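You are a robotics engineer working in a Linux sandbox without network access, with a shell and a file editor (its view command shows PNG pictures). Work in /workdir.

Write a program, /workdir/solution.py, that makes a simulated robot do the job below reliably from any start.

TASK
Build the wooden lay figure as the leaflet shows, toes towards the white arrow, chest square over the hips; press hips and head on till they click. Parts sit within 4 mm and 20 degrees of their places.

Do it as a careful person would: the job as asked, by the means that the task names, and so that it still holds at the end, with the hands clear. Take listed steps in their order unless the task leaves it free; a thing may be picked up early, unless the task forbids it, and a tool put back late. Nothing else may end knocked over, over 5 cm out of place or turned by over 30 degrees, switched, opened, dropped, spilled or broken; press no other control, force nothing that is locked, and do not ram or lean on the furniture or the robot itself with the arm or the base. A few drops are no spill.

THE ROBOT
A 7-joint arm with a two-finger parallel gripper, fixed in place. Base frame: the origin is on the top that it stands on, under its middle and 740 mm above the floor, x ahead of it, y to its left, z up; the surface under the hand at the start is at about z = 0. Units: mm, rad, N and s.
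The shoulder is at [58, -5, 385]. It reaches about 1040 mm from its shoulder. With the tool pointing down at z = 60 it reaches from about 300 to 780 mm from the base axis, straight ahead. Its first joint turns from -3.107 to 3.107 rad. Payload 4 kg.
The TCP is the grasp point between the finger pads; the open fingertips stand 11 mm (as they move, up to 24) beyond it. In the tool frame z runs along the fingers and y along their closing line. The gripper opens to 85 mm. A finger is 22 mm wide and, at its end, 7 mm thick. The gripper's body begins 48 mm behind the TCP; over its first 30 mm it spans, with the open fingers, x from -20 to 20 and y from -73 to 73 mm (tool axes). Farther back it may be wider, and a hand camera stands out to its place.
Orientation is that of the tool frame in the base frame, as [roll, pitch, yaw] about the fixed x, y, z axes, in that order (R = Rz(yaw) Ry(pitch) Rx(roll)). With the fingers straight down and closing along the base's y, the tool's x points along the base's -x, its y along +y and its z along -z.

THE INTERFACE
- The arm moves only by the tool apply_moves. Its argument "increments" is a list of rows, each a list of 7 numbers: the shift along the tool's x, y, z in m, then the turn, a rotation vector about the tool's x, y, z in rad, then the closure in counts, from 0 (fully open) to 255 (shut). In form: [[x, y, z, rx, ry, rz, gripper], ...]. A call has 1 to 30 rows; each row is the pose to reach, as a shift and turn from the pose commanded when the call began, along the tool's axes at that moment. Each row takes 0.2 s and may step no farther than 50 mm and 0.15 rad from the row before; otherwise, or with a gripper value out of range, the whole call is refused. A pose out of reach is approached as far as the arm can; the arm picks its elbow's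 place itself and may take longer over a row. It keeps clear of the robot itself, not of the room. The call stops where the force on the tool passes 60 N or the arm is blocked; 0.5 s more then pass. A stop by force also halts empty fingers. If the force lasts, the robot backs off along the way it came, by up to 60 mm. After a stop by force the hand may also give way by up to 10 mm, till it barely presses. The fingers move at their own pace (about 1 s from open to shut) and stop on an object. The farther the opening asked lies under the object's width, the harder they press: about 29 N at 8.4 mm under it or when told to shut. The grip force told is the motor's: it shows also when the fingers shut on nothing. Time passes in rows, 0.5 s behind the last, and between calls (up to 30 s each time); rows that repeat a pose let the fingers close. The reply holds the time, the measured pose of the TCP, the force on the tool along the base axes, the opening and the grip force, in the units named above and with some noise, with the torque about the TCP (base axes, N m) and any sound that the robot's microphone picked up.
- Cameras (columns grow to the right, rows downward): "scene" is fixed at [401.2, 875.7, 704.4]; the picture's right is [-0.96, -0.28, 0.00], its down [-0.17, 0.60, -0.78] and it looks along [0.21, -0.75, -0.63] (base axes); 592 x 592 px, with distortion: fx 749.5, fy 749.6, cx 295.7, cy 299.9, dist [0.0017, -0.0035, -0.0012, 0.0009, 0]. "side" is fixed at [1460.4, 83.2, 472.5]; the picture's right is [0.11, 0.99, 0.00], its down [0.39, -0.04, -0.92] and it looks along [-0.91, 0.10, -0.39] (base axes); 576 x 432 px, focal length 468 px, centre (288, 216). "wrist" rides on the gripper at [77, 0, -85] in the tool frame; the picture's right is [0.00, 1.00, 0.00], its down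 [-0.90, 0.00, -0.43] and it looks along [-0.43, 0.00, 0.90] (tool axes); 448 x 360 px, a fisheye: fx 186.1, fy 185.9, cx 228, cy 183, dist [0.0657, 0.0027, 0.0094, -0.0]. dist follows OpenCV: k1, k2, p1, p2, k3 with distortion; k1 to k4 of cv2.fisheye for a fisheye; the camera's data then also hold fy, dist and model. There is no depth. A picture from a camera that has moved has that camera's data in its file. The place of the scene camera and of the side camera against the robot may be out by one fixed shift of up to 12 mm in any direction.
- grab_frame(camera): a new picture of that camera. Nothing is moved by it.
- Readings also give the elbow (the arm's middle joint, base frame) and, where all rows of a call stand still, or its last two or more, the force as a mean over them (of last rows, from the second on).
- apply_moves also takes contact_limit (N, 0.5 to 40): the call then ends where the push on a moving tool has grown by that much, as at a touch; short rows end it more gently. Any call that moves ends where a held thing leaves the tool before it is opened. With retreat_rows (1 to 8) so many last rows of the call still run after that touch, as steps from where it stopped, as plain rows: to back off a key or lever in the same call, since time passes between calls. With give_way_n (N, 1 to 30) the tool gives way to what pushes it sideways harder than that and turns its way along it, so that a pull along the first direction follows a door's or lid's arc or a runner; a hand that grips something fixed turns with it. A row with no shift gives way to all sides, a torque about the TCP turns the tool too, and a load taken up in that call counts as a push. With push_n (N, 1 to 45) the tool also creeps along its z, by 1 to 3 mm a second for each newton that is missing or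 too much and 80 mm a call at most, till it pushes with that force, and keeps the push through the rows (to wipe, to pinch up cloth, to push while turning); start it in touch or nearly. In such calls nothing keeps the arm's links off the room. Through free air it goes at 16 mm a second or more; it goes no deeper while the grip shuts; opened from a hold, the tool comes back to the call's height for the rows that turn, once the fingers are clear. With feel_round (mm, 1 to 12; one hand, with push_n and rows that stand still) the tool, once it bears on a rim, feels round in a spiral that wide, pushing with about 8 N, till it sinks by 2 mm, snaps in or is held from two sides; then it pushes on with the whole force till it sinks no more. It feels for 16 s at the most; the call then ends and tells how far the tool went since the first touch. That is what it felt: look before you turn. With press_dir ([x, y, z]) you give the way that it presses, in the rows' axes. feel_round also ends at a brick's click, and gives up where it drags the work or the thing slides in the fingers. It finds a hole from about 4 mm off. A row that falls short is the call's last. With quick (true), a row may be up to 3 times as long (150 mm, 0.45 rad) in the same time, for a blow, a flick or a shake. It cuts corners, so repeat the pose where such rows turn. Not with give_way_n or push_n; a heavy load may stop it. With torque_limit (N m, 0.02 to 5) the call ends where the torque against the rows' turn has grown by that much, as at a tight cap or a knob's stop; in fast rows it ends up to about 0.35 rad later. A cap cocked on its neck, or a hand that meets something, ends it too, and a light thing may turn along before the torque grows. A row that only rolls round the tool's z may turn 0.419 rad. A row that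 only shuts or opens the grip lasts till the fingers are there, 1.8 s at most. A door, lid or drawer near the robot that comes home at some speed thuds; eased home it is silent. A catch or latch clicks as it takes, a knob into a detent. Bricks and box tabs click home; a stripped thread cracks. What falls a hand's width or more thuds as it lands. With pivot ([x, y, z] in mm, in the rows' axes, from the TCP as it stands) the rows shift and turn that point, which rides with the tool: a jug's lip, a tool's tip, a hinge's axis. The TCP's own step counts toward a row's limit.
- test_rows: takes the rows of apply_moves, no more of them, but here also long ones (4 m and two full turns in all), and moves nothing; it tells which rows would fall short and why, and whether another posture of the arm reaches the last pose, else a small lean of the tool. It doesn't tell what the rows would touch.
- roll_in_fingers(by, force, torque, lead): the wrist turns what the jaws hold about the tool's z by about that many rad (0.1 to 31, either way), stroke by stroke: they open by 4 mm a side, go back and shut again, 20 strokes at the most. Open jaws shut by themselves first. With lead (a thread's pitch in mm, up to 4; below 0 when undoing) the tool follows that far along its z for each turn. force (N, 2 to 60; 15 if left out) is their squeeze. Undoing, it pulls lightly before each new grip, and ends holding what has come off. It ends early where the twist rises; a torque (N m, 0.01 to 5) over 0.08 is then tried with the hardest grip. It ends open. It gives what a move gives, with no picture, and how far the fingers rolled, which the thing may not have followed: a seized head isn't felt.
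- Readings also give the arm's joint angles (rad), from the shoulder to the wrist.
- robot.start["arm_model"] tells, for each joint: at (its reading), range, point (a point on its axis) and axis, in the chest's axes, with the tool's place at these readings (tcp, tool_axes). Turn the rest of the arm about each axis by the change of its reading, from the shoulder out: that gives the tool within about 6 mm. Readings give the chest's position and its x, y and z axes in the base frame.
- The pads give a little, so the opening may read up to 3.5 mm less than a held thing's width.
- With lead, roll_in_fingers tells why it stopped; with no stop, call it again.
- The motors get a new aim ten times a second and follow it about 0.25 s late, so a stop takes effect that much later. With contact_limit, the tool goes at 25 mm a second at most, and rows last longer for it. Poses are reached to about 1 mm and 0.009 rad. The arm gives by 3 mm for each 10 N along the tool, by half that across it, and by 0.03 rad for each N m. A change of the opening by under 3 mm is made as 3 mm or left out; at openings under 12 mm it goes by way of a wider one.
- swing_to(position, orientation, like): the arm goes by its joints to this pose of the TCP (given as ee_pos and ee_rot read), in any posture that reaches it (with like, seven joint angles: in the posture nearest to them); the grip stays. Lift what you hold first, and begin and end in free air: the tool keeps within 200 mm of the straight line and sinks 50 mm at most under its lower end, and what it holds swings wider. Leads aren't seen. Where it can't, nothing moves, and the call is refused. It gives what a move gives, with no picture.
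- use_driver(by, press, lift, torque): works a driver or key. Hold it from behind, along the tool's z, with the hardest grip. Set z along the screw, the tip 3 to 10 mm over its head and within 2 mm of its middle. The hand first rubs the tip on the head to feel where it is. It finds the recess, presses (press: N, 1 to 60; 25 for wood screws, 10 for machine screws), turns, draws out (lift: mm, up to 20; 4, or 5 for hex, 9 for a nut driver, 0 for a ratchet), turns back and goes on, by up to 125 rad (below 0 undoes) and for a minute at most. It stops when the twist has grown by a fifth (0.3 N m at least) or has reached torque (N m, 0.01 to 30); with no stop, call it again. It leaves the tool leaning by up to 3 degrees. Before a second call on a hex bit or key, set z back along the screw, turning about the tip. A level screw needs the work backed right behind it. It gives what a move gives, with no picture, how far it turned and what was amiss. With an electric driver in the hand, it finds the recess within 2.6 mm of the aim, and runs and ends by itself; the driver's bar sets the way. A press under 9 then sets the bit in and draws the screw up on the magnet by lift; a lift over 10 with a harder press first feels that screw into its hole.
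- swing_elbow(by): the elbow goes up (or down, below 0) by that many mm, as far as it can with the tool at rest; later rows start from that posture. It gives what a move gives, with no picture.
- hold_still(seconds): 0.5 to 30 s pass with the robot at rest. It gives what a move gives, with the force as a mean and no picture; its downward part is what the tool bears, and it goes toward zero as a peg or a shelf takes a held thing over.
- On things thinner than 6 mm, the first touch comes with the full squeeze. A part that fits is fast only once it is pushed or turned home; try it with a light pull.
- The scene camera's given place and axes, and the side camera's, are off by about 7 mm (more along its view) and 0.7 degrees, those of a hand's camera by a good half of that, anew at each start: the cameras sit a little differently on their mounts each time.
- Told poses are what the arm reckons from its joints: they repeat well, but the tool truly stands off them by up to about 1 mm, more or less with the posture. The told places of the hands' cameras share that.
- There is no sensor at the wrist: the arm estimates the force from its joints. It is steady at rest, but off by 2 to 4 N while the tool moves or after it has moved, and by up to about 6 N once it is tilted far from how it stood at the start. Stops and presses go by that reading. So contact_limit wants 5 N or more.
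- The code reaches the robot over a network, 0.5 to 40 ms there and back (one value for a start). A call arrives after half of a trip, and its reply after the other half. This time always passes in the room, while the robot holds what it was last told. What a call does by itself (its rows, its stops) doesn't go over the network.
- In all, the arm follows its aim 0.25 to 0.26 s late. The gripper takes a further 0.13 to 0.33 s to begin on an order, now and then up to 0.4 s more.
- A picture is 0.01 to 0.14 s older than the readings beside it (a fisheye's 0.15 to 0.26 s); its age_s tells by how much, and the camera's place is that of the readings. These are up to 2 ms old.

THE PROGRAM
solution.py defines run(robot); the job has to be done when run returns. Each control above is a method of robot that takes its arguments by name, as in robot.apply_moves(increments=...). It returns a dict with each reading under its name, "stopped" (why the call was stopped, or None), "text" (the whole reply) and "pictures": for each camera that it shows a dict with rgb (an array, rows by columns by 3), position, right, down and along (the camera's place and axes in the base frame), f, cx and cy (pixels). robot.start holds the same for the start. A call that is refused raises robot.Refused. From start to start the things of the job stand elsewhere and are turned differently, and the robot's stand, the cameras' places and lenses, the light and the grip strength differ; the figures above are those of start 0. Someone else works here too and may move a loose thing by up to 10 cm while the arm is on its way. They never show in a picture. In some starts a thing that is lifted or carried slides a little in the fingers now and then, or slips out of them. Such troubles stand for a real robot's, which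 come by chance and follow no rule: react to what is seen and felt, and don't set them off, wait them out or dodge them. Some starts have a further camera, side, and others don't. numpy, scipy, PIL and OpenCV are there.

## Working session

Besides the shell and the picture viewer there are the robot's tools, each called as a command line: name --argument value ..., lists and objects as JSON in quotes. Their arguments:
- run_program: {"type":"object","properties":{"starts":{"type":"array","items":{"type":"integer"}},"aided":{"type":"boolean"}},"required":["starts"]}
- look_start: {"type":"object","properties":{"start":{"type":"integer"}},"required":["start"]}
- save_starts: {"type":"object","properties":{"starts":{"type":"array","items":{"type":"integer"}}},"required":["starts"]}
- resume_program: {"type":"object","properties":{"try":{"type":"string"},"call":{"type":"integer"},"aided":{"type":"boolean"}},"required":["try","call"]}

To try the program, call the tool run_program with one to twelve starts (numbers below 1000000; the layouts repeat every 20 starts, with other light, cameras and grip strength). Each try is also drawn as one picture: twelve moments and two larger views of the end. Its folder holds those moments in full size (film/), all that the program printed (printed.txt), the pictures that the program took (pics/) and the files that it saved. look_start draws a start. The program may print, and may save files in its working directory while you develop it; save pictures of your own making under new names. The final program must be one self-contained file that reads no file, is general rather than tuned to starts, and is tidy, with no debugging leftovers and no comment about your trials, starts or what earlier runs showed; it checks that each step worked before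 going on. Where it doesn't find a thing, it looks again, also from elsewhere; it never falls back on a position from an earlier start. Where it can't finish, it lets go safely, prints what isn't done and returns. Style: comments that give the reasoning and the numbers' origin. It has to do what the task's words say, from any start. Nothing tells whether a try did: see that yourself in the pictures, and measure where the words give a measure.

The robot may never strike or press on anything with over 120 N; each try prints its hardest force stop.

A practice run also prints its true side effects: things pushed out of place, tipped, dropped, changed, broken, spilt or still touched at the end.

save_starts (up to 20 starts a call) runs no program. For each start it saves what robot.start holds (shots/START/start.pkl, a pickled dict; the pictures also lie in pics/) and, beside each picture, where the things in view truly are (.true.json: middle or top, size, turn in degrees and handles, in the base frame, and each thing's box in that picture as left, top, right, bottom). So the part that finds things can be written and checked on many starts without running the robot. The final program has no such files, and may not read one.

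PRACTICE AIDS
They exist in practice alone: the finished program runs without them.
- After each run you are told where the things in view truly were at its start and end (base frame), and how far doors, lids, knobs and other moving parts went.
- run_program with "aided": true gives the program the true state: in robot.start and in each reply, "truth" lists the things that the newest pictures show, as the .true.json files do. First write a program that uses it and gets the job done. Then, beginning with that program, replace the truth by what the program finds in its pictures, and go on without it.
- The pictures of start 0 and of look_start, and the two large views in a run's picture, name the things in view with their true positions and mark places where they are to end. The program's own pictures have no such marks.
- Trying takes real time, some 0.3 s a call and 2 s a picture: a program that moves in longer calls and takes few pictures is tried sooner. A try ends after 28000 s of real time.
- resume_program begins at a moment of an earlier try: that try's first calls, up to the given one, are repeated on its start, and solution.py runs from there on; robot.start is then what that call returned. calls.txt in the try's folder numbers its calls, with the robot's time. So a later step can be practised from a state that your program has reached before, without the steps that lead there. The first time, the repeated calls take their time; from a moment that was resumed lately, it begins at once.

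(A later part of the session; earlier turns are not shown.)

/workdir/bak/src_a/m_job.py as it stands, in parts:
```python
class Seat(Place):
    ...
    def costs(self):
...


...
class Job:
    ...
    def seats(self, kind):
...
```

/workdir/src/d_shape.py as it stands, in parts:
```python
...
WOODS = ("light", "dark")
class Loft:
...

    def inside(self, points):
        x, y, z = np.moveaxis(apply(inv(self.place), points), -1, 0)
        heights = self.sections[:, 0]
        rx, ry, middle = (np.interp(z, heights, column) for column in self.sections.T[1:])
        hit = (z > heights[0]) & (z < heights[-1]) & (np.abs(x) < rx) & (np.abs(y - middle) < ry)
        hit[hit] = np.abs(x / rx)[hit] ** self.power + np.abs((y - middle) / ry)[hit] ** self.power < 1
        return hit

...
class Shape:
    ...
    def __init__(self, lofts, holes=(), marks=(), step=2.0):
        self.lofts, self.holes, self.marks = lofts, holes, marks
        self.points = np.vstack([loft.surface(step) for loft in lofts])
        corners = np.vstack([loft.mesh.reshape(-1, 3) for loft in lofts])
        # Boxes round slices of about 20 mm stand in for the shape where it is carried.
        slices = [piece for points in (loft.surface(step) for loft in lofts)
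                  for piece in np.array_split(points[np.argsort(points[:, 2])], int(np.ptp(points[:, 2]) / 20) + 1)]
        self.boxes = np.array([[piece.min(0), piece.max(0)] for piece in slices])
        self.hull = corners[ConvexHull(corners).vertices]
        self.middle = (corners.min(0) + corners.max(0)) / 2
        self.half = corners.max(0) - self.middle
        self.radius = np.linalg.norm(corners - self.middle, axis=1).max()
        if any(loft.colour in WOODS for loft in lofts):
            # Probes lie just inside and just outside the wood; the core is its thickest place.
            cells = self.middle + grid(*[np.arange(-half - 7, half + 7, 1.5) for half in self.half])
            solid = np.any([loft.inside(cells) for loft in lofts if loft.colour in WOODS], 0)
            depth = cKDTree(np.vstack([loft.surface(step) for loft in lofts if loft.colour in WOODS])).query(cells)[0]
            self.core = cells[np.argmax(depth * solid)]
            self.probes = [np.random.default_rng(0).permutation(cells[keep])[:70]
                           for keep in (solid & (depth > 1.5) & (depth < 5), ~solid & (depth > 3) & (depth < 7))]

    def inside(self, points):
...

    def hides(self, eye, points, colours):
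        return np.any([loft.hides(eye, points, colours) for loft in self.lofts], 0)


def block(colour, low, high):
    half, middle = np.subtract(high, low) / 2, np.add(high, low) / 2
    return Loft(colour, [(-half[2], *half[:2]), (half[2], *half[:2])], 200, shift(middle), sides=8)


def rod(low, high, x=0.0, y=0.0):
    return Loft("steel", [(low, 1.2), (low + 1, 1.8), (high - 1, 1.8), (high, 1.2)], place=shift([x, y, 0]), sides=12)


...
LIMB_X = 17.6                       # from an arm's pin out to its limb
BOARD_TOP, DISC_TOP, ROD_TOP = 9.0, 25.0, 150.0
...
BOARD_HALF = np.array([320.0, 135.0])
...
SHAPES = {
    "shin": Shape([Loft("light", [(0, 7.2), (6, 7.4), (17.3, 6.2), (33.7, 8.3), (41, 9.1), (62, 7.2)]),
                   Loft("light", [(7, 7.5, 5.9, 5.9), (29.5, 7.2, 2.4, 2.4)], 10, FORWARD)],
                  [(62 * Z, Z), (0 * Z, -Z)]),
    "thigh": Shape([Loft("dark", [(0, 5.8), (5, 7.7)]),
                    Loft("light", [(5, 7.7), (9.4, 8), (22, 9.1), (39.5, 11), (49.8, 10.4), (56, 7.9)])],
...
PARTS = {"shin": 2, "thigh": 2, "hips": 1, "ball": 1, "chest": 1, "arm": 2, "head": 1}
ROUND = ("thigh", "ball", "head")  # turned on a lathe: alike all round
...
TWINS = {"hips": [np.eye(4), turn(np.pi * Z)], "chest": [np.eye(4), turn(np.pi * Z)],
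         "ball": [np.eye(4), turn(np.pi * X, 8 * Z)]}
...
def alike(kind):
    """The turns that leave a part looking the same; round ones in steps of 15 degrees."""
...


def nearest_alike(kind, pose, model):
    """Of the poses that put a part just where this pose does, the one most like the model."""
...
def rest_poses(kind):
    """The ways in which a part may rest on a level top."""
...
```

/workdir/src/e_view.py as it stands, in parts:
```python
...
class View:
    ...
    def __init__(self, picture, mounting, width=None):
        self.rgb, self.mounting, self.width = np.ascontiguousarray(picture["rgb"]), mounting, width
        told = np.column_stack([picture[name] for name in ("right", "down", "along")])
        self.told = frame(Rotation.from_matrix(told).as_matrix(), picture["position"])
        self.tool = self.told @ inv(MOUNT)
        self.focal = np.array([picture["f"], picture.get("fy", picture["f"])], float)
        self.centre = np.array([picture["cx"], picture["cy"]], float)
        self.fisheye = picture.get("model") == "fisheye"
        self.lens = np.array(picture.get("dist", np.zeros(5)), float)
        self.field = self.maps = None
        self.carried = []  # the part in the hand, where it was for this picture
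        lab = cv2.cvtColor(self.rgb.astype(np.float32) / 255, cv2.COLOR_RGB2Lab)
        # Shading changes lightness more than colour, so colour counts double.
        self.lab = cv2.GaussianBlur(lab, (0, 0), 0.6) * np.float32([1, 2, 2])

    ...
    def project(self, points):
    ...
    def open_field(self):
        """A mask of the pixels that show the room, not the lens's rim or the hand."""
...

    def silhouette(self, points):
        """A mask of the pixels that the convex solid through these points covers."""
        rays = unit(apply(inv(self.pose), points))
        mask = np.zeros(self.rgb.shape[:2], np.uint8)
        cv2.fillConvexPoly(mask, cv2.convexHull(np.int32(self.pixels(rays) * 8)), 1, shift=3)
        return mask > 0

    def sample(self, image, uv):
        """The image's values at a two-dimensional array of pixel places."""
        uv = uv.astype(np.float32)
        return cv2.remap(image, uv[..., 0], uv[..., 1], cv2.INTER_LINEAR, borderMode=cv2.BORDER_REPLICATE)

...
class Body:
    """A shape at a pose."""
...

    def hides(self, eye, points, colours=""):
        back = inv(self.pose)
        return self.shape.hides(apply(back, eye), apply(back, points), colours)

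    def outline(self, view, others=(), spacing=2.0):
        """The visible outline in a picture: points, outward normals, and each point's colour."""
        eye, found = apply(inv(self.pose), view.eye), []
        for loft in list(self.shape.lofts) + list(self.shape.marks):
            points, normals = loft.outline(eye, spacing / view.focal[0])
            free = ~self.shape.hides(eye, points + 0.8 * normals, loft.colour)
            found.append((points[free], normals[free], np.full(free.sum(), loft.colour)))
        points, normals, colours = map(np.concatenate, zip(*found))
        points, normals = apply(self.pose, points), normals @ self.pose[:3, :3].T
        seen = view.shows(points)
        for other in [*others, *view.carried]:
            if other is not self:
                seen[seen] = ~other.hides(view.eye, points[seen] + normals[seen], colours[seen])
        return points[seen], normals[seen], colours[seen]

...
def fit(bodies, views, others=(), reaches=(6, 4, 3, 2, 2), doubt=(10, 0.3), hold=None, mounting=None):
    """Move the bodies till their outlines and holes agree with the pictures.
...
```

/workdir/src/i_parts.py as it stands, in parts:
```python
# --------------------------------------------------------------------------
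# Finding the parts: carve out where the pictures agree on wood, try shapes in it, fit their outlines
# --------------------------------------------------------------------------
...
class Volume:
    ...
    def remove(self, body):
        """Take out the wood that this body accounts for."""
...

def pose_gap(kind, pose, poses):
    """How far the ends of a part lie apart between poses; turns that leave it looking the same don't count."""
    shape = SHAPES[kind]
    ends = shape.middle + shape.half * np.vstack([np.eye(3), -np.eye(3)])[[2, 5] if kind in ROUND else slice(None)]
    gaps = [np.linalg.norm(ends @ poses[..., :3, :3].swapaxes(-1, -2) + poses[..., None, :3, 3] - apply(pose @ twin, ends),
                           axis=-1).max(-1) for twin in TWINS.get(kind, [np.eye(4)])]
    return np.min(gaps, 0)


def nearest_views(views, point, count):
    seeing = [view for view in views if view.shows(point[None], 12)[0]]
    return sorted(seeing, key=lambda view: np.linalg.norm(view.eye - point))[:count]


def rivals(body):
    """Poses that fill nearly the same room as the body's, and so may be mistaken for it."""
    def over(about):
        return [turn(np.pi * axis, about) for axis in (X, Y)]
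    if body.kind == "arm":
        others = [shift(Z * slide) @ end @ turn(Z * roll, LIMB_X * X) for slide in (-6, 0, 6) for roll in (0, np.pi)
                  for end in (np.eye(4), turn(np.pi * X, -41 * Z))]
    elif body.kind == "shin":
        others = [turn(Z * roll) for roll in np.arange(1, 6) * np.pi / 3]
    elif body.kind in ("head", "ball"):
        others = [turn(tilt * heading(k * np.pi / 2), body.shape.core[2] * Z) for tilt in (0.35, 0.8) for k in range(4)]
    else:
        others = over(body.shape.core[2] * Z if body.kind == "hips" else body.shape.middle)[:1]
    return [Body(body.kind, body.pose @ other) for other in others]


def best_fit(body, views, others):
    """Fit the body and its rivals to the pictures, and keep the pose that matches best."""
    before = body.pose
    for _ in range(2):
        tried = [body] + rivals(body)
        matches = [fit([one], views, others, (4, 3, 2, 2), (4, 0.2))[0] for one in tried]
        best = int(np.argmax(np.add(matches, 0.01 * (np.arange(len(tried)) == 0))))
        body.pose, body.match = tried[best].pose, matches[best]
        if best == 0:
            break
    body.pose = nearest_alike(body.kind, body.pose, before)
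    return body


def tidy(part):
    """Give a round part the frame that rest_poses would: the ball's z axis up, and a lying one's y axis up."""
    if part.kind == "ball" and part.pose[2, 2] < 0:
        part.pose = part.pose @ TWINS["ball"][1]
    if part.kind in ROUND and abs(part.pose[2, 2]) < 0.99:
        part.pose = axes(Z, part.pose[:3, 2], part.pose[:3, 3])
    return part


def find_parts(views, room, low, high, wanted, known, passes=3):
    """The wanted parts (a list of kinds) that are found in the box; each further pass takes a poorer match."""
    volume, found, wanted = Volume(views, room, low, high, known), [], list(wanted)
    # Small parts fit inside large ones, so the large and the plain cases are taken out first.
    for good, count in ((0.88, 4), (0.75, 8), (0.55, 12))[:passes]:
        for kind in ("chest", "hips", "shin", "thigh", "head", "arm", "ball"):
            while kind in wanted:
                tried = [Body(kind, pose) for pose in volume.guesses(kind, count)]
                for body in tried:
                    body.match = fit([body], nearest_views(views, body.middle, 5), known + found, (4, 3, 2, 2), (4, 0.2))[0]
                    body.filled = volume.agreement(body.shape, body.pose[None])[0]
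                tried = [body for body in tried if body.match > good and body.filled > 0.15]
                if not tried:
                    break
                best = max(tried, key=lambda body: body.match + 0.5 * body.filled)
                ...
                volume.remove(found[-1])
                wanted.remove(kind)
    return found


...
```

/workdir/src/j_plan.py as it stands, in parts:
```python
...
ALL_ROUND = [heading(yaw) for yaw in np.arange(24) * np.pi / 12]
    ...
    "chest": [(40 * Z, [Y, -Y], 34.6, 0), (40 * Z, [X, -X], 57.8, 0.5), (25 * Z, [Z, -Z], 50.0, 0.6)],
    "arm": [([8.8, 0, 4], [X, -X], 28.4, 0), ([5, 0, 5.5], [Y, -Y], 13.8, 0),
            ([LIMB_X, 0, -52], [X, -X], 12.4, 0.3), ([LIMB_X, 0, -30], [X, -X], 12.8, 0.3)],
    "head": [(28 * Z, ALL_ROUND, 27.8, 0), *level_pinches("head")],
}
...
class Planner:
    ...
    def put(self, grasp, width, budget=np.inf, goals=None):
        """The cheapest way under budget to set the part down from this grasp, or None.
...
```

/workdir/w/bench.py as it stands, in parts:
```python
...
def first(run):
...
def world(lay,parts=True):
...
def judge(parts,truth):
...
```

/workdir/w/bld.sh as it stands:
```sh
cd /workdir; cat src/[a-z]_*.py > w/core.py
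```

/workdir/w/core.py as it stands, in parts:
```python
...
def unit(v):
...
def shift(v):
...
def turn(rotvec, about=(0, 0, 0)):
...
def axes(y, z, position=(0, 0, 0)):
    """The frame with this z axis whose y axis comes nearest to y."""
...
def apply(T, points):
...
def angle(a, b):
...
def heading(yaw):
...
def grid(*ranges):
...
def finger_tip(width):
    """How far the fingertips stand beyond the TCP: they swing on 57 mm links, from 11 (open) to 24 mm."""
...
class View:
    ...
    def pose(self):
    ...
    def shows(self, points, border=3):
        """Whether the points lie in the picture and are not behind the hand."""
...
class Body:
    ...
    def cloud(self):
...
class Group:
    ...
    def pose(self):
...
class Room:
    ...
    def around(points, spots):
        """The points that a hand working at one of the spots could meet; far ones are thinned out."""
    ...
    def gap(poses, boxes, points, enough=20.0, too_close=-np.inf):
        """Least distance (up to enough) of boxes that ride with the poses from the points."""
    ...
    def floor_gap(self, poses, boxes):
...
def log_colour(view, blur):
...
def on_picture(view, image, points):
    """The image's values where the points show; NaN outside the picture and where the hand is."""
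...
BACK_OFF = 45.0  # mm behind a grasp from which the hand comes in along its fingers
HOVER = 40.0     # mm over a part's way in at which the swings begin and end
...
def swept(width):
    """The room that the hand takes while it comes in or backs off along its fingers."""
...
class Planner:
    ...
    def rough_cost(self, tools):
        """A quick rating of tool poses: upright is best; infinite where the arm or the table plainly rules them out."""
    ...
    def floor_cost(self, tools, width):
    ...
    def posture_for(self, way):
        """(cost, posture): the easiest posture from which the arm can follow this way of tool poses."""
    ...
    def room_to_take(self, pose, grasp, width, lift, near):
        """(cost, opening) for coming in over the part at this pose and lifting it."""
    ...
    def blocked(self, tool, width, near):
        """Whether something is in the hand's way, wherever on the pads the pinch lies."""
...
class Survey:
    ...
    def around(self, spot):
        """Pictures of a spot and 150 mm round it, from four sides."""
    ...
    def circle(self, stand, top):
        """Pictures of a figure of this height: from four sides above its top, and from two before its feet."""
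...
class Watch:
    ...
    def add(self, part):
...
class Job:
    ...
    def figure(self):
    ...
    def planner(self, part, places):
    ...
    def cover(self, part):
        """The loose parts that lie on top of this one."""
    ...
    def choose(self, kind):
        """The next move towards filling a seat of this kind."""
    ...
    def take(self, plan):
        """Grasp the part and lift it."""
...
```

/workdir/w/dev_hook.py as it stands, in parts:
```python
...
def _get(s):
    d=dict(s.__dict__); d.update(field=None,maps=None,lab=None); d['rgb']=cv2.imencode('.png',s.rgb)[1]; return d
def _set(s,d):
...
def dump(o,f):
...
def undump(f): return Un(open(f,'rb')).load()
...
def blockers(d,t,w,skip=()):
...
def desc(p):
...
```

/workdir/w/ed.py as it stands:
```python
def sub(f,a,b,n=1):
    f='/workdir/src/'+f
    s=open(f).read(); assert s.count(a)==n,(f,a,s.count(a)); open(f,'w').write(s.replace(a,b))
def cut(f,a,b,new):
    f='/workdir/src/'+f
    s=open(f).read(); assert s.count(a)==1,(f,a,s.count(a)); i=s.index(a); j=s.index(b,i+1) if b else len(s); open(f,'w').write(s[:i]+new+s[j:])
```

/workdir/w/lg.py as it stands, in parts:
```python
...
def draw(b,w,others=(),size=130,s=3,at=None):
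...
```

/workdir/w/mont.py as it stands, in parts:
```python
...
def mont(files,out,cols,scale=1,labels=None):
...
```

```bash
cd /workdir/w; export OMP_NUM_THREADS=1 OPENBLAS_NUM_THREADS=1; cat > e1.py <<'E'
from ed import *
cut('d_shape.py','        if any(loft.colour in WOODS for loft in lofts):','\n    def inside(self, points):\n        return np.any','')
sub('d_shape.py','''        return np.any([loft.hides(eye, points, colours) for loft in self.lofts], 0)
''','''        return np.any([loft.hides(eye, points, colours) for loft in self.lofts], 0)

    def outline(self, eye, step):
        """The edges that show from eye, about step rad apart: points, outward normals, and each point's colour."""
        found = []
        for loft in [*self.lofts, *self.marks]:
            points, normals = loft.outline(eye, step)
            free = ~self.hides(eye, points + 0.8 * normals, loft.colour)
            found.append((points[free], normals[free], np.full(free.sum(), loft.colour)))
        return [np.concatenate(column) for column in zip(*found)]
''')
cut('e_view.py','    def outline(self, view, others=(), spacing=2.0):','        points, normals = apply(self.pose, points)','''    def outline(self, view, others=()):
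        """The visible outline in a picture, a point to every 2 px: points, outward normals, and each point's colour."""
        points, normals, colours = self.shape.outline(apply(inv(self.pose), view.eye), 2 / view.focal[0])
''')
cut('e_view.py','    def silhouette(self, points):','    def sample(','')
sub('e_view.py','self.field = self.maps = None','self.field = None')
sub('e_view.py','''    def hides(self, eye, points, colours=""):
        back''','''    def overlaps(self, other):
        """Whether a good part of this body lies in or on the other, as no two real things can."""
        if np.linalg.norm(self.middle - other.middle) > self.shape.radius + other.shape.radius:
            return False
        points = apply(inv(other.pose) @ self.pose, self.shape.points[::5])
        return np.mean(other.shape.inside(points) | (other.shape.tree.query(points)[0] < 2)) > 0.3

    def hides(self, eye, points, colours=""):
        back''')
sub('d_shape.py','''        corners = np.vstack([loft.mesh.reshape(-1, 3) for loft in lofts])
''','''        self.tree = cKDTree(self.points)
        corners = np.vstack([loft.mesh.reshape(-1, 3) for loft in lofts])
''')
cut('i_parts.py','# Finding the parts: carve','def pose_gap','''# Finding the parts: try their outlines all over the table, then fit the likeliest places.
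# Only edges count, since light and colour cast can give wood, board and table the same colour.
# --------------------------------------------------------------------------

# 300 directions spread evenly over the sphere, on a spiral that turns by the golden angle.
SIGHTS = np.array([np.sqrt(1 - z * z) * heading(2.39996 * k) + z * Z for k, z in enumerate(np.linspace(-1, 1, 300))])
SLANTS = 12  # edge directions that are told apart
PAD = 60     # px round an edge map, for outlines that leave the picture


@functools.lru_cache(maxsize=None)
def outline_table(kind):
    """For each of SIGHTS, 40 points of the part's outline and 40 just outside them; thin steel counts a third."""
    shape, table = SHAPES[kind], []
    for sight in SIGHTS:
        points, normals, colours = shape.outline(shape.middle + 280 * sight, 0.006)
        keep = np.flatnonzero((colours != "steel") | (np.arange(len(points)) % 3 == 0))
        keep = keep[np.linspace(0, len(keep) - 1, 40).astype(int)]
        table.append([points[keep], points[keep] + 0.5 * normals[keep]])
    return np.array(table)


def edge_maps(view):
    """For each slant, how surely (0 to 250) such an edge lies within a pixel; all edges well above the grain count alike."""
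    lab, field = cv2.GaussianBlur(view.lab, (0, 0), 0.6), view.open_field()
    slope = np.gradient(lab, axis=1) + 1j * np.gradient(lab, axis=0)
    power = (np.abs(slope) ** 2).sum(2)
    # Squaring doubles the angle, so that it doesn't matter which side of an edge is the brighter.
    edges = (slope ** 2).sum(2) / (ndimage.maximum_filter(power, 5) + 4 * np.median(power[field]) + 1e-3)
    edges = np.pad(edges * field, PAD)
    maps = [np.maximum((edges * np.exp(-2j * np.pi * k / SLANTS)).real - 0.6 * np.abs(edges), 0) / 0.4 for k in range(SLANTS)]
    return np.uint8(250 * ndimage.maximum_filter(np.array(maps), (1, 3, 3)))


def turned_rests(kind):
    """A part's rest poses at all yaws that look different, in steps that move its ends by 5 mm."""
    poses = []
    for rest in rest_poses(kind):
        upright = abs(rest[2, 2]) > 0.9
        full = 0.1 if upright and kind in ROUND else np.pi if upright and kind in TWINS else 2 * np.pi
        poses += [turn(Z * yaw) @ rest for yaw in np.arange(0, full, 5 / SHAPES[kind].radius)]
    return np.array(poses)


def scan(kind, maps, board, low, high):
    """Poses of a part in a box (low and high x and y in the board's frame), best supported by edges first.

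    The box is cut into tiles of 45 mm, over which an outline keeps its shape and only shifts.
    """
    poses, table, found = turned_rests(kind), outline_table(kind), []
    for corner in grid(np.arange(low[0], high[0], 45), np.arange(low[1], high[1], 45), [0]):
        spots = corner + grid(range(0, 45, 3), range(0, 45, 3), [0])
        # Near the board's rim a part may lie half on it.
        spots[:, 2] = BOARD_TOP * np.clip(0.5 + (BOARD_HALF - np.abs(spots[:, :2])).min(1) / 30, 0, 1)
        spots = apply(board.pose, spots)
        middle, score = spots.mean(0), 0
        views = nearest_views(maps, middle, 4)
        if len(views) < 2:
            continue
        for view in views:
            outlines = table[((view.eye - middle) @ poses[:, :3, :3] @ SIGHTS.T).argmax(1)]
            uv = view.project(outlines @ poses[:, None, :3, :3].swapaxes(2, 3) + poses[:, None, None, :3, 3] + middle)
            slants = np.round(np.angle((uv[:, 1] - uv[:, 0]) @ [1, 1j]) * SLANTS / np.pi) % SLANTS
            edges = maps[view]
            cells = np.round(uv[:, 0] + PAD) @ [1, edges.shape[2]] + slants * edges[0].size
            moves = np.round(view.project(spots + 15 * Z) - view.project(middle + 15 * Z)) @ [1, edges.shape[2]]
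            score = score + edges.take(np.int32(cells)[..., None] + np.int32(moves), mode="clip").sum(1, np.int32)
        found += [(score[i].max() / len(views), shift(spots[score[i].argmax()]) @ poses[i])
                  for i in np.argsort(-score.max(1))[:12]]
    return np.array([pose for _, pose in sorted(found, key=lambda one: -one[0])]).reshape(-1, 4, 4)


''')
cut('i_parts.py','def rivals(body):','def tidy(','''def rivals(body):
    """Poses that fill nearly the same room as the body's, and so may be mistaken for it."""
    if body.kind == "arm":
        others = [turn(Z * roll, LIMB_X * X) for roll in np.radians([30, 60, 120, 150, 180, 210, 240, 300, 330])]
        others += [shift(6 * Z), shift(-6 * Z), turn(np.pi * X, -41 * Z), turn(np.pi * Y, [LIMB_X, 0, -41])]
    elif body.kind == "shin":
        others = [turn(Z * roll) for roll in np.arange(1, 6) * np.pi / 3]
    elif body.kind in ("head", "ball"):
        middle = (27 if body.kind == "head" else 8) * Z
        others = [turn(tilt * heading(k * np.pi / 2), middle) for tilt in (0.35, 0.8) for k in range(4)]
    else:
        others = [turn(np.pi * X, 13 * Z if body.kind == "hips" else body.shape.middle)]
    return [Body(body.kind, body.pose @ other) for other in others]


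def best_fit(body, views, others):
    """Fit the body and its rivals to the pictures, and keep the pose that matches best."""
    before = body.pose
    for _ in range(3):
        tried = [body] + rivals(body)
        matches = [fit([one], views, others, (4, 3, 2, 2), (4, 0.2))[0] for one in tried]
        best = int(np.argmax(np.add(matches, 0.01 * (np.arange(len(tried)) == 0))))
        body.pose, body.match = tried[best].pose, matches[best]
        if best == 0:
            break
    body.pose = nearest_alike(body.kind, body.pose, before)
    return body


''')
cut('i_parts.py','def find_parts(',None,'''def best_guess(kind, poses, count, views, others):
    """Fit the first count distinct poses that are free of the other bodies; gives the best match, or None."""
    tried = []
    while len(tried) < count and len(poses):
        body = Body(kind, poses[0])
        poses = poses[pose_gap(kind, body.pose, poses) > 0.25 * body.shape.radius]
        if not any(body.overlaps(other) for other in others):
            body.match = fit([body], nearest_views(views, body.middle, 5), others, (4, 3, 2, 2), (4, 0.2))[0]
            tried.append(body)
    tried = [body for body in tried if body.match > 0.5 and body.seen > 40]
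    best = max(tried, key=lambda body: body.match, default=None)
    return best and tidy(best_fit(best, nearest_views(views, best.middle, 5), others))


def find_parts(views, board, low, high, wanted, known, least):
    """The wanted parts (a list of kinds) in the box of which at least this share of the outline is seen."""
    maps = {view: edge_maps(view) for view in views}
    poses = {kind: scan(kind, maps, board, low, high) for kind in set(wanted)}
    found, wanted = [], list(wanted)
    # A small part's outline may fit a piece of a large one, so the large and the plain cases go first.
    for good, count in ((0.88, 5), (least, 14)):
        for kind in ("chest", "hips", "shin", "thigh", "head", "arm", "ball"):
            while kind in wanted:
                best = best_guess(kind, poses[kind], count, views, known + found)
                if not best or best.match < good or any(best.overlaps(other) for other in known + found):
                    break
                found.append(best)
                wanted.remove(kind)
    return found


def yellow_map(view):
    """Where the picture shows yellow cloth, whose green is nearer to its red than that of wood."""
    logs = log_colour(view, 0.7)
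    yellow = np.uint8((logs @ [-1, 2, -1] > 0.36) | (np.exp(logs) @ [-1, 2, -1] > 42))
    yellow = cv2.morphologyEx(yellow, cv2.MORPH_OPEN, np.ones((9, 9)))
    return ndimage.binary_fill_holes(cv2.morphologyEx(yellow, cv2.MORPH_CLOSE, np.ones((15, 15))))


def find_cloth(views, board):
    """Points all over the yellow shirts, which are under 70 mm high, and a low rim of 16 mm for the board under them."""
    ticks = np.arange(-680, 681, 8.0), np.arange(-230, 380, 8.0), np.arange(6, 71, 8.0)
    points = apply(board.pose, grid(*ticks))
    # Cloth is where the pictures agree on yellow; near ones count more.
    values = np.array([on_picture(view, yellow_map(view), points) for view in views])
    weights = np.isfinite(values) / np.array([np.linalg.norm(points - view.eye, axis=1) ** 3 for view in views])
    cloth = ((weights * np.nan_to_num(values)).sum(0) > 0.7 * weights.sum(0)) & (np.isfinite(values).sum(0) > 1)
    cloth = cloth.reshape([len(t) for t in ticks])
    # It lies on the table, and covers more of it than the largest part does (35 cells).
    patches = ndimage.label(ndimage.binary_opening(cloth[..., :3].any(2), np.ones((3, 3))))[0]
    cloth &= ((patches > 0) & (np.bincount(patches.ravel())[patches] > 50))[..., None]
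    cloth = np.flip(np.logical_or.accumulate(np.flip(cloth, 2), 2), 2)
    cloth[..., 0] = ndimage.binary_dilation(cloth[..., 0], np.ones((5, 5)))
    return points[(cloth & ~ndimage.binary_erosion(cloth)).ravel()]


''')
E
python e1.py; sh bld.sh; sed -i 's/d.update(field=None,maps=None,lab=None)/d.update(field=None,lab=None)/' dev_hook.py; cat > t8.py <<'E'
from bench import *
for lay in map(int,sys.argv[1:]):
    job,B=world(lay,False); t=time.time()
    found=find_parts(B['V'],job.room.board,(-440,-225),(440,230),[k for k,n in PARTS.items() for _ in range(n)],job.watch.bodies,0.72)
    print(lay,'%.0fs'%(time.time()-t),judge(found,B['truth']),flush=True)
    pickle.dump([(p.kind,p.pose) for p in found],open(f'bench/p{lay}.pkl','wb'))
E
python t8.py 7 12 0 1 2 3 5 6 8 9 > o1.txt & python t8.py 4 13 10 11 14 15 16 17 18 19 > o2.txt; wait; cat o1.txt o2.txt
```

```text
7 22s ['chest e0.6 dt0 m0.80']
12 24s ['head e1.1 dt4 m0.84', 'MISS arm [477.0, 424.0, 13.0] t97']
0 19s []
1 19s []
2 17s []
3 20s []
5 19s []
6 20s []
8 19s []
9 19s []
4 22s []
13 21s ['ball e1.7 dt1 m0.82']
10 21s []
11 19s []
14 20s []
15 19s []
16 20s []
17 19s []
18 19s []
19 18s []
```

```bash
cd /workdir/w; export OMP_NUM_THREADS=1 OPENBLAS_NUM_THREADS=1; cat > t9.py <<'E'
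from bench import *
job,B=world(12); V=B['V']; maps={v:edge_maps(v) for v in V}; others=job.watch.bodies
poses=scan('arm',maps,job.room.board,(-440,-225),(440,230)); n=0; ims=[]
print(apply(inv(job.room.board.pose),[477,424,13]))
while n<8:
    b=Body('arm',poses[0]); poses=poses[pose_gap('arm',b.pose,poses)>.25*b.shape.radius]
    if any(b.overlaps(o) for o in others): continue
    n+=1; m0=b.middle; vs=nearest_views(V,b.middle,5); m=fit([b],vs,others,(4,3,2,2),(4,.2))[0]; print(m0,b.middle,round(m,2),b.seen,b.pose[2,:3])
    if np.linalg.norm(b.middle-[477,424,13])<30 and len(ims)<10:
        best_fit(b,vs,others); print('   ->',b.match,b.middle,b.pose[2,:3],[round(fit([Body('arm',b.pose)],[v],others,(2,),(.1,.001))[0],2) for v in vs],[int(np.linalg.norm(v.eye-b.middle)) for v in vs]); ims+=[draw(b,v,size=100,s=2.5) for v in vs]
mont(ims,'a.png',5)
E
python t9.py; cat > t10.py <<'E'
from bench import *
ims=[]
for lay in range(20):
    job,B=world(lay); c=find_cloth(B['V'],job.room.board); bp=inv(job.room.board.pose)
    im=np.zeros((170,350,3),np.uint8); px=lambda p:tuple(np.int32((apply(bp,p)[:2]*[1,-1]+[700,420])/4).tolist())
    for p in c[np.argsort(c[:,2])]: cv2.circle(im,px(p),1,(0,int(60+2.7*p[2]),int(60+2.7*p[2])),-1)
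    for b in job.watch.bodies:
        for p in b.cloud()[::8]: cv2.circle(im,px(p),0,(200,200,200),-1)
    for p in job.room.clouds['rim'][::3]: cv2.circle(im,px(p),0,(200,90,0),-1)
    for t in B['truth']:
        if 'shirt' in t['name']: cv2.circle(im,px(np.array(t['centre'])),3,(0,0,255),-1)
    cv2.putText(im,str(lay),(3,14),0,.5,(255,255,255)); ims.append(im)
mont(ims,'b.png',4)
E
python t10.py
```

```text
[ 291.82 -151.89   13.72]
[475.54 422.78   6.01] [476.13 424.01   9.37] 0.68 285.0 [ 0.1   1.   -0.02]
   -> 0.6998767919473715 [475.04 423.61  14.28] [-0.51  0.86 -0.03] [np.float64(0.8), np.float64(0.8), np.float64(0.79), np.float64(0.34), np.float64(0.5)] [278, 297, 390, 446, 507]
[161.56 236.16   6.1 ] [159.62 237.35   3.77] 0.55 236.0 [-0.02 -1.    0.01]
[167.92 267.98   6.08] [166.79 266.98   2.34] 0.53 249.0 [ 0.06  1.   -0.01]
[462.81 427.03   7.8 ] [460.72 425.65   9.89] 0.6 277.0 [ 0.05 -1.   -0.  ]
   -> 0.6866636676388187 [475.04 423.66  14.2 ] [-0.52  0.86 -0.03] [np.float64(0.8), np.float64(0.79), np.float64(0.77), np.float64(0.34), np.float64(0.51)] [278, 297, 390, 446, 508]
[133.98 251.01   6.08] [134.27 249.64  11.81] 0.55 129.0 [ 0.04 -1.   -0.04]
[473.42 420.66   6.91] [474.69 422.01   5.95] 0.53 295.0 [ 0.01 -1.    0.03]
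[182.77 261.61   6.08] [184.19 261.64   9.46] 0.49 249.0 [-0.01 -0.99 -0.16]
[146.71 238.28   6.09] [147.29 240.32   7.18] 0.46 229.0 [-0.19  0.98  0.02]
```

View /workdir/w/b.png

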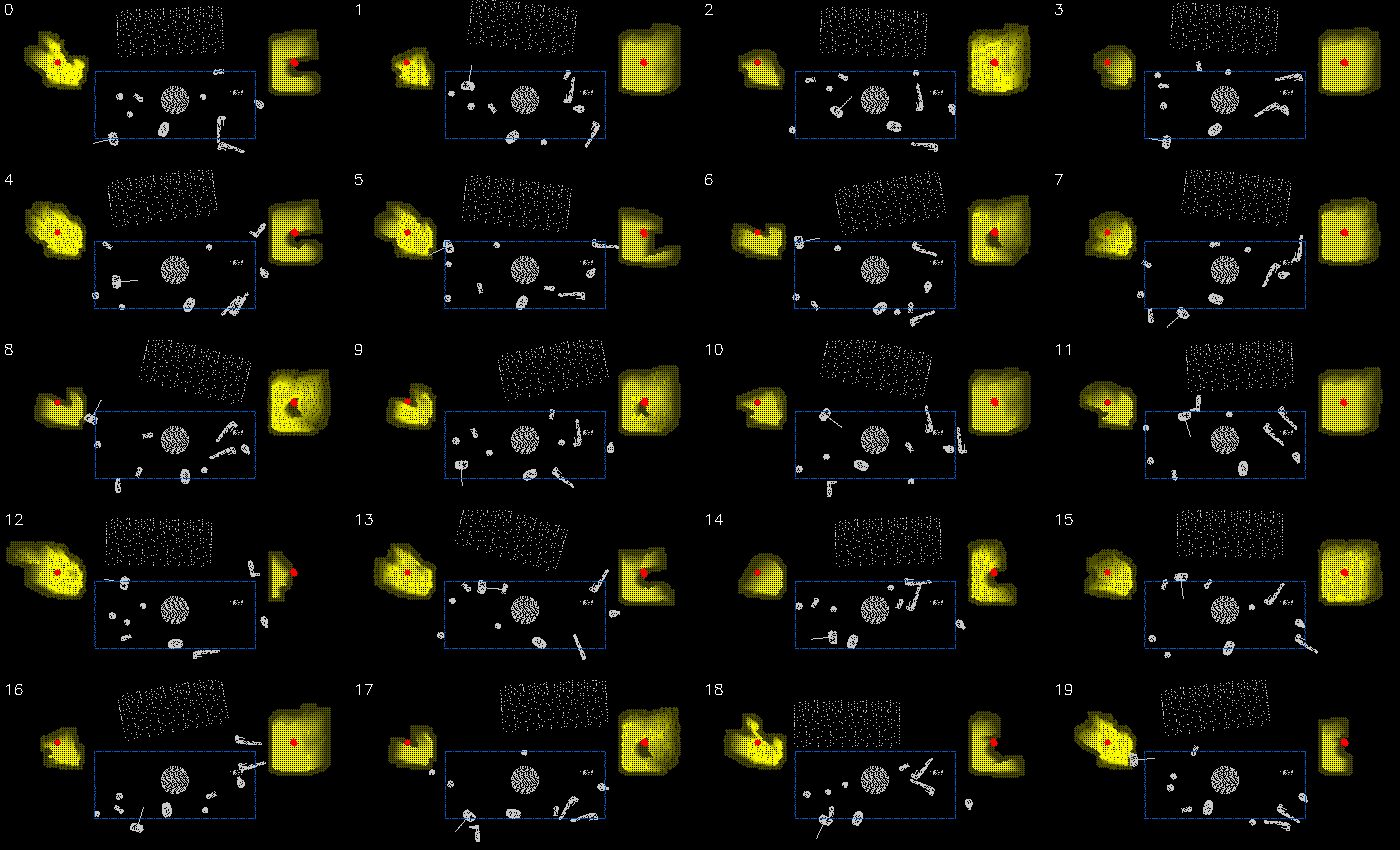

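```bash
cd /workdir/w; export OMP_NUM_THREADS=1 OPENBLAS_NUM_THREADS=1; cat > e2.py <<'E'
from ed import *
cut('i_parts.py','def nearest_views','def rivals','''def nearest_views(views, point, count=5):
    """The nearest pictures that show the point; past the second, none from much farther off than the first."""
    seeing = sorted(((np.linalg.norm(view.eye - point), view) for view in views if view.shows(point[None], 12)[0]),
                    key=lambda pair: pair[0])
    return [view for i, (distance, view) in enumerate(seeing[:count]) if i < 2 or distance < 1.55 * seeing[0][0]]


''')
sub('i_parts.py','nearest_views(views, body.middle, 5)','nearest_views(views, body.middle)')
sub('i_parts.py','nearest_views(views, best.middle, 5)','nearest_views(views, best.middle)')
sub('i_parts.py','> 0.7 * weights.sum(0)','> 0.55 * weights.sum(0)')
sub('j_plan.py','''    "arm": [([8.8, 0, 4], [X, -X], 28.4, 0), ([5, 0, 5.5], [Y, -Y], 13.8, 0),
            ([LIMB_X, 0, -52], [X, -X], 12.4, 0.3), ([LIMB_X, 0, -30], [X, -X], 12.8, 0.3)],
''','''    "arm": [([8.8, 0, 4], [X, -X], 28.4, 0), ([5, 0, 5.5], [Y, -Y], 13.8, 0), ([0, 0, -5.5], [Z, -Z], 33.0, 0.8),
            *[([LIMB_X, 0, z], ALL_ROUND, width, cost) for z, width, cost in
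              ((-13, 14.4, 0.3), (-33, 12.6, 0.3), (-53, 12.0, 0.3), (-83, 11.0, 0.9))]],
''')
E
python e2.py; sh bld.sh; python t8.py 12 7 13 4; cat > sim.py <<'E'
from bench import *
def sim(lay,job=None,verbose=True):
    if job is None: job,B=world(lay)
    w=job.watch; out=[]; t0=time.time()
    for i in range(24):
        seat=next((s for s in job.figure.seats if not s.part),None)
        if not seat: break
        try: p=job.choose(seat.kind)
        except Trouble as e: out.append('FAIL %s'%e); dump(job,f'bench/f{lay}.pkl'); break
        job.driver.reading=dict(job.driver.reading,**{'joint angles':p.put.posture})
        w.remove(p.part); to=isinstance(p.put.place,Seat); d=desc(p).split()
        if to: w.seat(p.part,p.put.place)
        else: p.part.pose=p.put.place.poses[p.put.index]; w.add(tidy(p.part))
        if not to or p.cost>2: out.append('%s%s %.1f %s o%s'%(p.part.kind,'' if to else '>B',p.cost,d[2],d[4][1:]))
        if i>17: out.append('LOOP'); dump(job,f'bench/f{lay}.pkl'); break
    print(lay,'%.0fs'%(time.time()-t0),i,' | '.join(out),flush=True)
if __name__=='__main__':
    for lay in map(int,sys.argv[1:]): sim(lay)
E
python - <<'E'
from bench import *
job,B=world(1); k=job.driver.kin; print(k.upper,k.fore,k.wrist,k.points[1],k.low,k.high)
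E
timeout 550 python sim.py 0 1 2 3 4 5 6 7 8 9 > o1.txt & timeout 550 python sim.py 10 11 12 13 14 15 16 17 18 19 > o2.txt; wait; cat o1.txt o2.txt
```

```text
12 20s ['arm e2.4 dt-5 m0.80']
7 18s ['chest e0.6 dt0 m0.80']
13 18s []
4 19s []
420.7543149065734 314.43157227193075 309.500258481324 [ 57.6   -5.01 384.6 ] [-3.05 -2.2  -3.05  0.03 -3.05 -2.04 -3.05] [3.05 2.2  3.05 2.53 3.05 2.04 3.05]
0 52s 15 shin>B 0.5 L15,14 o30-18 | thigh>B 2.4 L44,39 o34-22 | hips>B 3.0 L30,36 o64-52 | hips 2.3 L46,52 o64-52 | arm>B 4.3 L2,1 o40-28 | arm 3.3 L58,29 o40-28 | arm>B 5.0 L4,1 o24-12 | arm 3.2 L58,29 o40-28
1 26s 14 hips>B 1.7 L3,6 o64-52 | arm>B 5.1 L1,1 o40-28 | arm 3.4 L58,30 o40-28 | arm>B 7.0 L37,37 o45-33 | arm 3.4 L58,30 o40-28 | head>B 2.0 L25,29 o41-29
2 48s 15 shin>B 0.6 L6,7 o30-18 | thigh>B 2.3 L37,47 o34-22 | hips>B 2.0 L3,1 o64-52 | arm>B 4.8 L8,8 o40-28 | arm 3.3 L58,30 o40-28 | arm>B 6.5 L37,38 o20-12 | arm 3.3 L58,30 o40-28 | FAIL there is no way to take the head
3 30s 14 hips>B 3.4 L22,11 o40-28 | arm>B 5.3 L1,1 o24-12 | arm 3.4 L58,29 o40-28 | arm>B 5.9 L8,8 o40-28 | arm 3.4 L58,29 o40-28
4 94s 18 shin>B 3.2 L24,24 o30-18 | arm>B 6.2 L36,1 o45-33 | arm 3.5 L58,30 o40-28 | LOOP
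5 16s 12 hips>B 3.9 L2,6 o64-52 | hips 2.5 L46,52 o64-52 | arm 3.2 L57,30 o40-28 | arm 3.6 L58,30 o40-28
6 42s 12 thigh>B 2.4 L37,47 o34-22 | hips 3.3 L51,52 o64-52 | arm 4.7 L13,75 o40-28 | arm>B 6.7 L13,15 o45-33 | arm 3.9 L58,30 o36-28
7 34s 14 hips>B 3.3 L18,6 o64-52 | arm>B 5.5 L1,1 o24-12 | arm 3.4 L58,29 o40-28 | arm>B 6.9 L23,23 o17-12 | arm 3.4 L58,29 o40-28
8 40s 13 hips>B 4.4 L14,11 o40-28 | hips 2.1 L61,37 o64-52 | arm>B 5.1 L8,8 o40-28 | arm 3.5 L58,29 o40-28 | arm>B 6.5 L8,8 o24-12 | arm 4.3 L58,30 o40-28
9 21s 13 hips>B 2.3 L5,1 o64-52 | hips 2.2 L61,37 o64-52 | arm 4.8 L12,75 o40-28 | arm>B 5.9 L6,6 o40-28 | arm 4.4 L58,29 o40-28 | head>B 2.1 L15,14 o56-44
10 80s 18 shin>B 2.2 L4,1 o30-18 | arm>B 4.9 L1,1 o24-12 | arm 3.3 L43,45 o40-28 | LOOP
11 22s 12 shin>B 3.0 L2,1 o30-18 | shin 2.4 L58,29 o30-18 | arm 3.5 L22,67 o40-28 | arm>B 5.6 L1,1 o40-28 | arm 4.4 L58,29 o40-28 | head 2.9 L21,60 o40-28
12 25s 14 shin>B 3.1 L24,24 o30-18 | hips>B 2.6 L23,16 o64-52 | arm>B 5.5 L31,1 o45-33 | arm 3.3 L58,30 o40-28 | arm>B 5.7 L0,1 o45-33 | arm 3.3 L58,30 o40-28
13 17s 14 hips>B 0.3 L13,6 o64-52 | hips>B 2.6 L6,6 o64-52 | ball 2.2 L36,37 o32-27 | arm 2.2 L3,82 o26-14 | arm>B 5.4 L3,1 o40-28 | arm 3.4 L58,30 o40-28
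14 51s 13 thigh>B 2.3 L22,62 o34-22 | thigh>B 5.6 L37,48 o34-22 | thigh 2.7 L32,52 o34-22 | arm 3.7 L58,30 o40-28 | arm>B 5.0 L3,1 o40-28 | arm 3.6 L58,29 o40-28 | head 3.0 L23,59 o40-28
15 22s 11 arm 5.1 L26,60 o40-28 | arm 5.5 L51,37 o33-28 | head 2.4 L29,52 o40-28
16 36s 12 arm 3.3 L55,29 o40-28 | arm>B 8.5 L40,37 o45-33 | arm 4.1 L51,37 o40-28 | head 4.5 L15,82 o40-28
17 27s 13 shin 2.1 L5,82 o30-18 | hips>B 2.3 L6,1 o64-52 | hips 2.1 L61,37 o64-52 | arm>B 4.9 L2,1 o40-28 | arm 3.4 L58,30 o40-28 | arm>B 7.4 L26,30 o45-33 | arm 4.4 L58,29 o40-28 | head 2.1 L21,59 o40-28
18 21s 13 hips>B 2.4 L17,21 o64-52 | arm 3.6 L59,30 o40-28 | arm>B 4.4 L1,1 o40-28 | arm 3.3 L58,30 o40-28
19 25s 12 hips 2.8 L32,60 o64-52 | arm>B 4.2 L1,1 o40-28 | arm 3.3 L58,30 o40-28 | arm 5.0 L51,37 o36-28
```

```bash
cd /workdir/w; export OMP_NUM_THREADS=1 OPENBLAS_NUM_THREADS=1; cat > why.py <<'E'
from bench import *
from collections import Counter
def why(job,p,top=6):
    pl=job.planner(p,job.figure.seats[:1]); G=pl.grasps; tools=p.pose@G[:,0]
    print(p.kind,p.middle,'r %.0f'%np.hypot(*p.middle[:2]),'local',apply(inv(job.room.board.pose),p.middle),'up',p.pose[2,:3],'zaxis',p.pose[:3,2],'cover',[c.kind for c in job.cover(p)])
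    reach=np.linalg.norm(tools[:,:3,3]-pl.kin.wrist*tools[:,:3,2]-pl.kin.points[1],axis=1)/(pl.kin.upper+pl.kin.fore)
    r=pl.rough_cost(tools); C=Counter(); ex={}
    near=job.room.around(pl.points,[p.middle])
    for i in np.flatnonzero(np.isfinite(r)):
        w=pl.widths[i]; fl=pl.floor_cost(p.pose@G[i],w)
        if not np.isfinite(fl).any(): k='floor'
        elif pl.blocked(tools[i],w,near): k='blocked '+' '.join(x.split(':')[0] for x in blockers(job.driver,tools[i],w+5,[p]).split()[:-1])
        else:
            k='noroom'
            for pad in np.argsort(fl+pl.costs[i])[:8]:
                if not np.isfinite(fl[pad]): break
                room,o=pl.room_to_take(p.pose,G[i,pad],w,HOVER,near); t=p.pose@G[i,pad]
                if o: k='ok' if pl.posture_for([t@shift(-BACK_OFF*Z),t,shift(Z*HOVER)@t])[1] is not None else 'posture'; break
                k='noroom own%d '%(job.room.gap(G[i,pad],swept(w+5),pl.own,6)<.5)+' '.join(x.split(':')[0] for x in blockers(job.driver,t,w+5,[p]).split()[:-1])
        C[k,int(w)]+=1; ex[k,int(w)]='L%d s%.3f'%(np.degrees(angle(tools[i,:3,2],-Z)),reach[i])
    print('  ways',np.isfinite(r).sum(),'; '.join('%s w%d x%d %s'%(*k,n,ex[k]) for k,n in sorted(C.items())))
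if __name__=='__main__':
  for a in sys.argv[1:]:
    lay,kind=a.split(':'); job=undump(f'bench/f{lay}.pkl') if lay[0]!='s' else world(int(lay[1:]))[0]
    for p in job.watch.loose:
        if p.kind==kind: why(job,p)
E
python why.py 2:head 4:arm 10:arm s14:thigh
```

```text
head [503.18 678.99  22.01] r 845 local [309.59 -17.65  22.18] up [0.   0.98 0.18] zaxis [-0.96 -0.21  0.18] cover []
  ways 79 blocked holder w27 x12 L58 s0.881; blocked holder w43 x2 L22 s0.979; blocked holder rim w27 x14 L51 s0.970; blocked holder rim w28 x20 L26 s0.944; blocked holder rim w42 x11 L20 s0.960; blocked holder rim w43 x12 L24 s0.944; floor w27 x2 L65 s0.897; noroom own0 holder w43 x2 L37 s0.930; posture w43 x4 L60 s0.911
arm [474.23 371.11  13.72] r 602 local [ 256.92 -113.05   14.38] up [0.29 0.96 0.02] zaxis [0.97 0.24 0.02] cover []
  ways 332 blocked holder rim w14 x5 L55 s0.526; blocked holder rim w28 x4 L55 s0.539; blocked rim w12 x4 L18 s0.920; blocked rim w14 x12 L41 s0.541; blocked rim w28 x15 L41 s0.557; floor w11 x66 L23 s0.575; floor w12 x97 L38 s0.548; floor w14 x8 L62 s0.538; floor w28 x2 L21 s0.877; floor w33 x27 L24 s0.740; noroom own1  w14 x2 L15 s0.801; noroom own1 rim w14 x22 L8 s0.739; ok w11 x10 L8 s0.658; ok w12 x41 L8 s0.692; ok w14 x17 L20 s0.756
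arm [466.64 714.47   6.69] r 853 local [345.37  20.2    7.42] up [-0.   -1.    0.04] zaxis [1.   0.08 0.04] cover []
  ways 56 blocked holder head w33 x4 L37 s0.958; blocked holder rim head w33 x1 L52 s0.923; floor w11 x18 L17 s0.949; floor w12 x23 L17 s0.971; floor w14 x10 L22 s0.973
thigh [412.71 155.46  37.27] r 441 local [-165.43   22.87   37.47] up [ 0.01 -0.    1.  ] zaxis [-0.01  0.    1.  ] cover []
  ways 454 blocked chest w22 x8 L44 s0.838; blocked chest hips w22 x2 L52 s0.894; blocked hips w22 x4 L59 s0.919; blocked leaflet w22 x7 L75 s0.411; blocked leaflet rim w22 x1 L60 s0.496; blocked pins chest hips w22 x1 L67 s0.974; blocked pins cloth shin w22 x1 L75 s0.461; blocked pins cloth shin ball w22 x1 L75 s0.541; blocked pins shin w22 x2 L67 s0.505; blocked shin w22 x9 L75 s0.397; blocked shin ball w22 x3 L59 s0.561; blocked stand w22 x21 L37 s0.735; blocked stand thigh w22 x1 L75 s0.806; floor w22 x21 L82 s0.580; noroom own0 hips w22 x3 L52 s0.878; noroom own0 shin w22 x2 L60 s0.475; noroom own0 stand w22 x1 L52 s0.704; ok w22 x304 L52 s0.451; posture w22 x62 L52 s0.371
thigh [326.35 383.87  37.17] r 504 local [ 63.02 109.11  37.83] up [-0.    0.01  1.  ] zaxis [-0.   -0.01  1.  ] cover []
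  ways 439 blocked holder shin w22 x2 L44 s0.954; blocked leaflet w22 x67 L75 s0.407; blocked leaflet arm w22 x1 L82 s0.948; blocked leaflet rim w22 x1 L82 s0.451; blocked shin w22 x1 L52 s0.975; blocked stand w22 x40 L30 s0.779; blocked stand shin w22 x19 L59 s0.979; floor w22 x14 L82 s0.473; noroom own0 arm w22 x1 L59 s0.976; ok w22 x260 L30 s0.440; posture w22 x33 L75 s0.431
```

```bash
cd /workdir/w; export OMP_NUM_THREADS=1 OPENBLAS_NUM_THREADS=1; cat > t11.py <<'E'
from bench import *
rng=np.random.default_rng(0)
def explore(lay,kind):
    job=undump(f'bench/f{lay}.pkl'); p=[p for p in job.watch.loose if p.kind==kind][0]
    pl=job.planner(p,job.figure.seats[:1]); pts=job.room.points([p]+job.watch.loose); near=job.room.around(pts,[p.middle]); res=[]; hull=p.shape.hull
    for _ in range(60000):
        if kind=='arm':
            z,w=[(-13,14.4),(-33,12.6),(-53,12),(-83,11)][rng.integers(4)]; c=heading(rng.random()*6.283); mid=np.array([LIMB_X,0,z])
        else:
            c=unit(rng.normal(size=3)); a,b=hull[np.argmax(hull@c)],hull[np.argmin(hull@c)]
            if angle(a-b,c)>.3: continue
            mid,w=(a+b)/2,(a-b)@c
        depth,side=rng.uniform(2.5,8),rng.uniform(-8,8)
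        g=axes(c,np.cross(c,Z),mid)@turn(Y*rng.random()*6.283)@shift([side,0,depth-finger_tip(w)]); t=p.pose@g
        if not np.isfinite(pl.rough_cost(t)): continue
        fl=job.room.floor_gap(t,swept(w+5))
        if fl<0.5: continue
        gap=job.room.gap(t,swept(w+5),near,15)
        res.append((min(gap,3*fl),gap,fl,w,depth,side,t))
    res.sort(key=lambda r:-r[0])
    for r in res[:10]:
        t=r[-1]; q=pl.posture_for([t@shift(-BACK_OFF*Z),t,shift(Z*HOVER)@t])
        print(np.round(r[:-1],1),'L%d tilt %d'%(np.degrees(angle(t[:3,2],-Z)),np.degrees(np.arcsin(t[2,1]))),'y',inv(job.room.board.pose)[:3,:3]@t[:3,1],'z',inv(job.room.board.pose)[:3,:3]@t[:3,2],'rough %.1f'%pl.rough_cost(t),q[0])
explore(2,'head'); print(); explore(10,'arm')
E
python t11.py
```

```text
[ 9.6  9.6  7.8 43.9  3.7 -6.5] L43 tilt -1 y [-0.39  0.92 -0.03] z [ 0.64  0.25 -0.73] rough 0.9 0.09292681945680548
[ 8.9  8.9  4.2 43.7  2.8  5.9] L60 tilt 8 y [ 0.31 -0.94  0.14] z [ 0.85  0.2  -0.49] rough 0.9 inf
[ 8.2  8.2  3.9 43.8  5.3  7.2] L50 tilt -6 y [ 0.11 -0.99 -0.12] z [ 0.75  0.16 -0.64] rough 0.7 inf
[ 8.1  8.1  6.  43.9  2.8 -1.6] L39 tilt 1 y [-0.27  0.96  0.02] z [ 0.6   0.18 -0.78] rough 0.7 0.005187486333820414
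[ 8.   8.   6.7 43.8  3.1  5.5] L53 tilt -2 y [ 0.24 -0.97 -0.05] z [ 0.78  0.22 -0.59] rough 0.7 inf
[ 7.9  7.9  6.  44.   7.7  7.6] L49 tilt 2 y [ 0.27 -0.96  0.04] z [ 0.74  0.18 -0.65] rough 0.6 0.1285988346206263
[ 7.5  8.2  2.5 43.8  4.5  7. ] L44 tilt -9 y [ 0.09 -0.98 -0.16] z [ 0.68  0.18 -0.71] rough 0.9 0.006015452905653254
[ 6.9  6.9  5.2 44.   5.  -3.2] L45 tilt 0 y [-0.29  0.96 -0.01] z [ 0.69  0.2  -0.7 ] rough 0.6 0.005445191938863525
[ 5.9  5.9  2.5 44.   5.7 -4.4] L33 tilt 5 y [-0.05  0.99  0.1 ] z [ 0.55  0.11 -0.83] rough 0.8 0.005800849161336683
[ 5.7  8.5  1.9 43.3  5.8  6.1] L50 tilt 9 y [ 0.4  -0.9   0.16] z [ 0.74  0.21 -0.64] rough 0.9 0.12817588273300146
```

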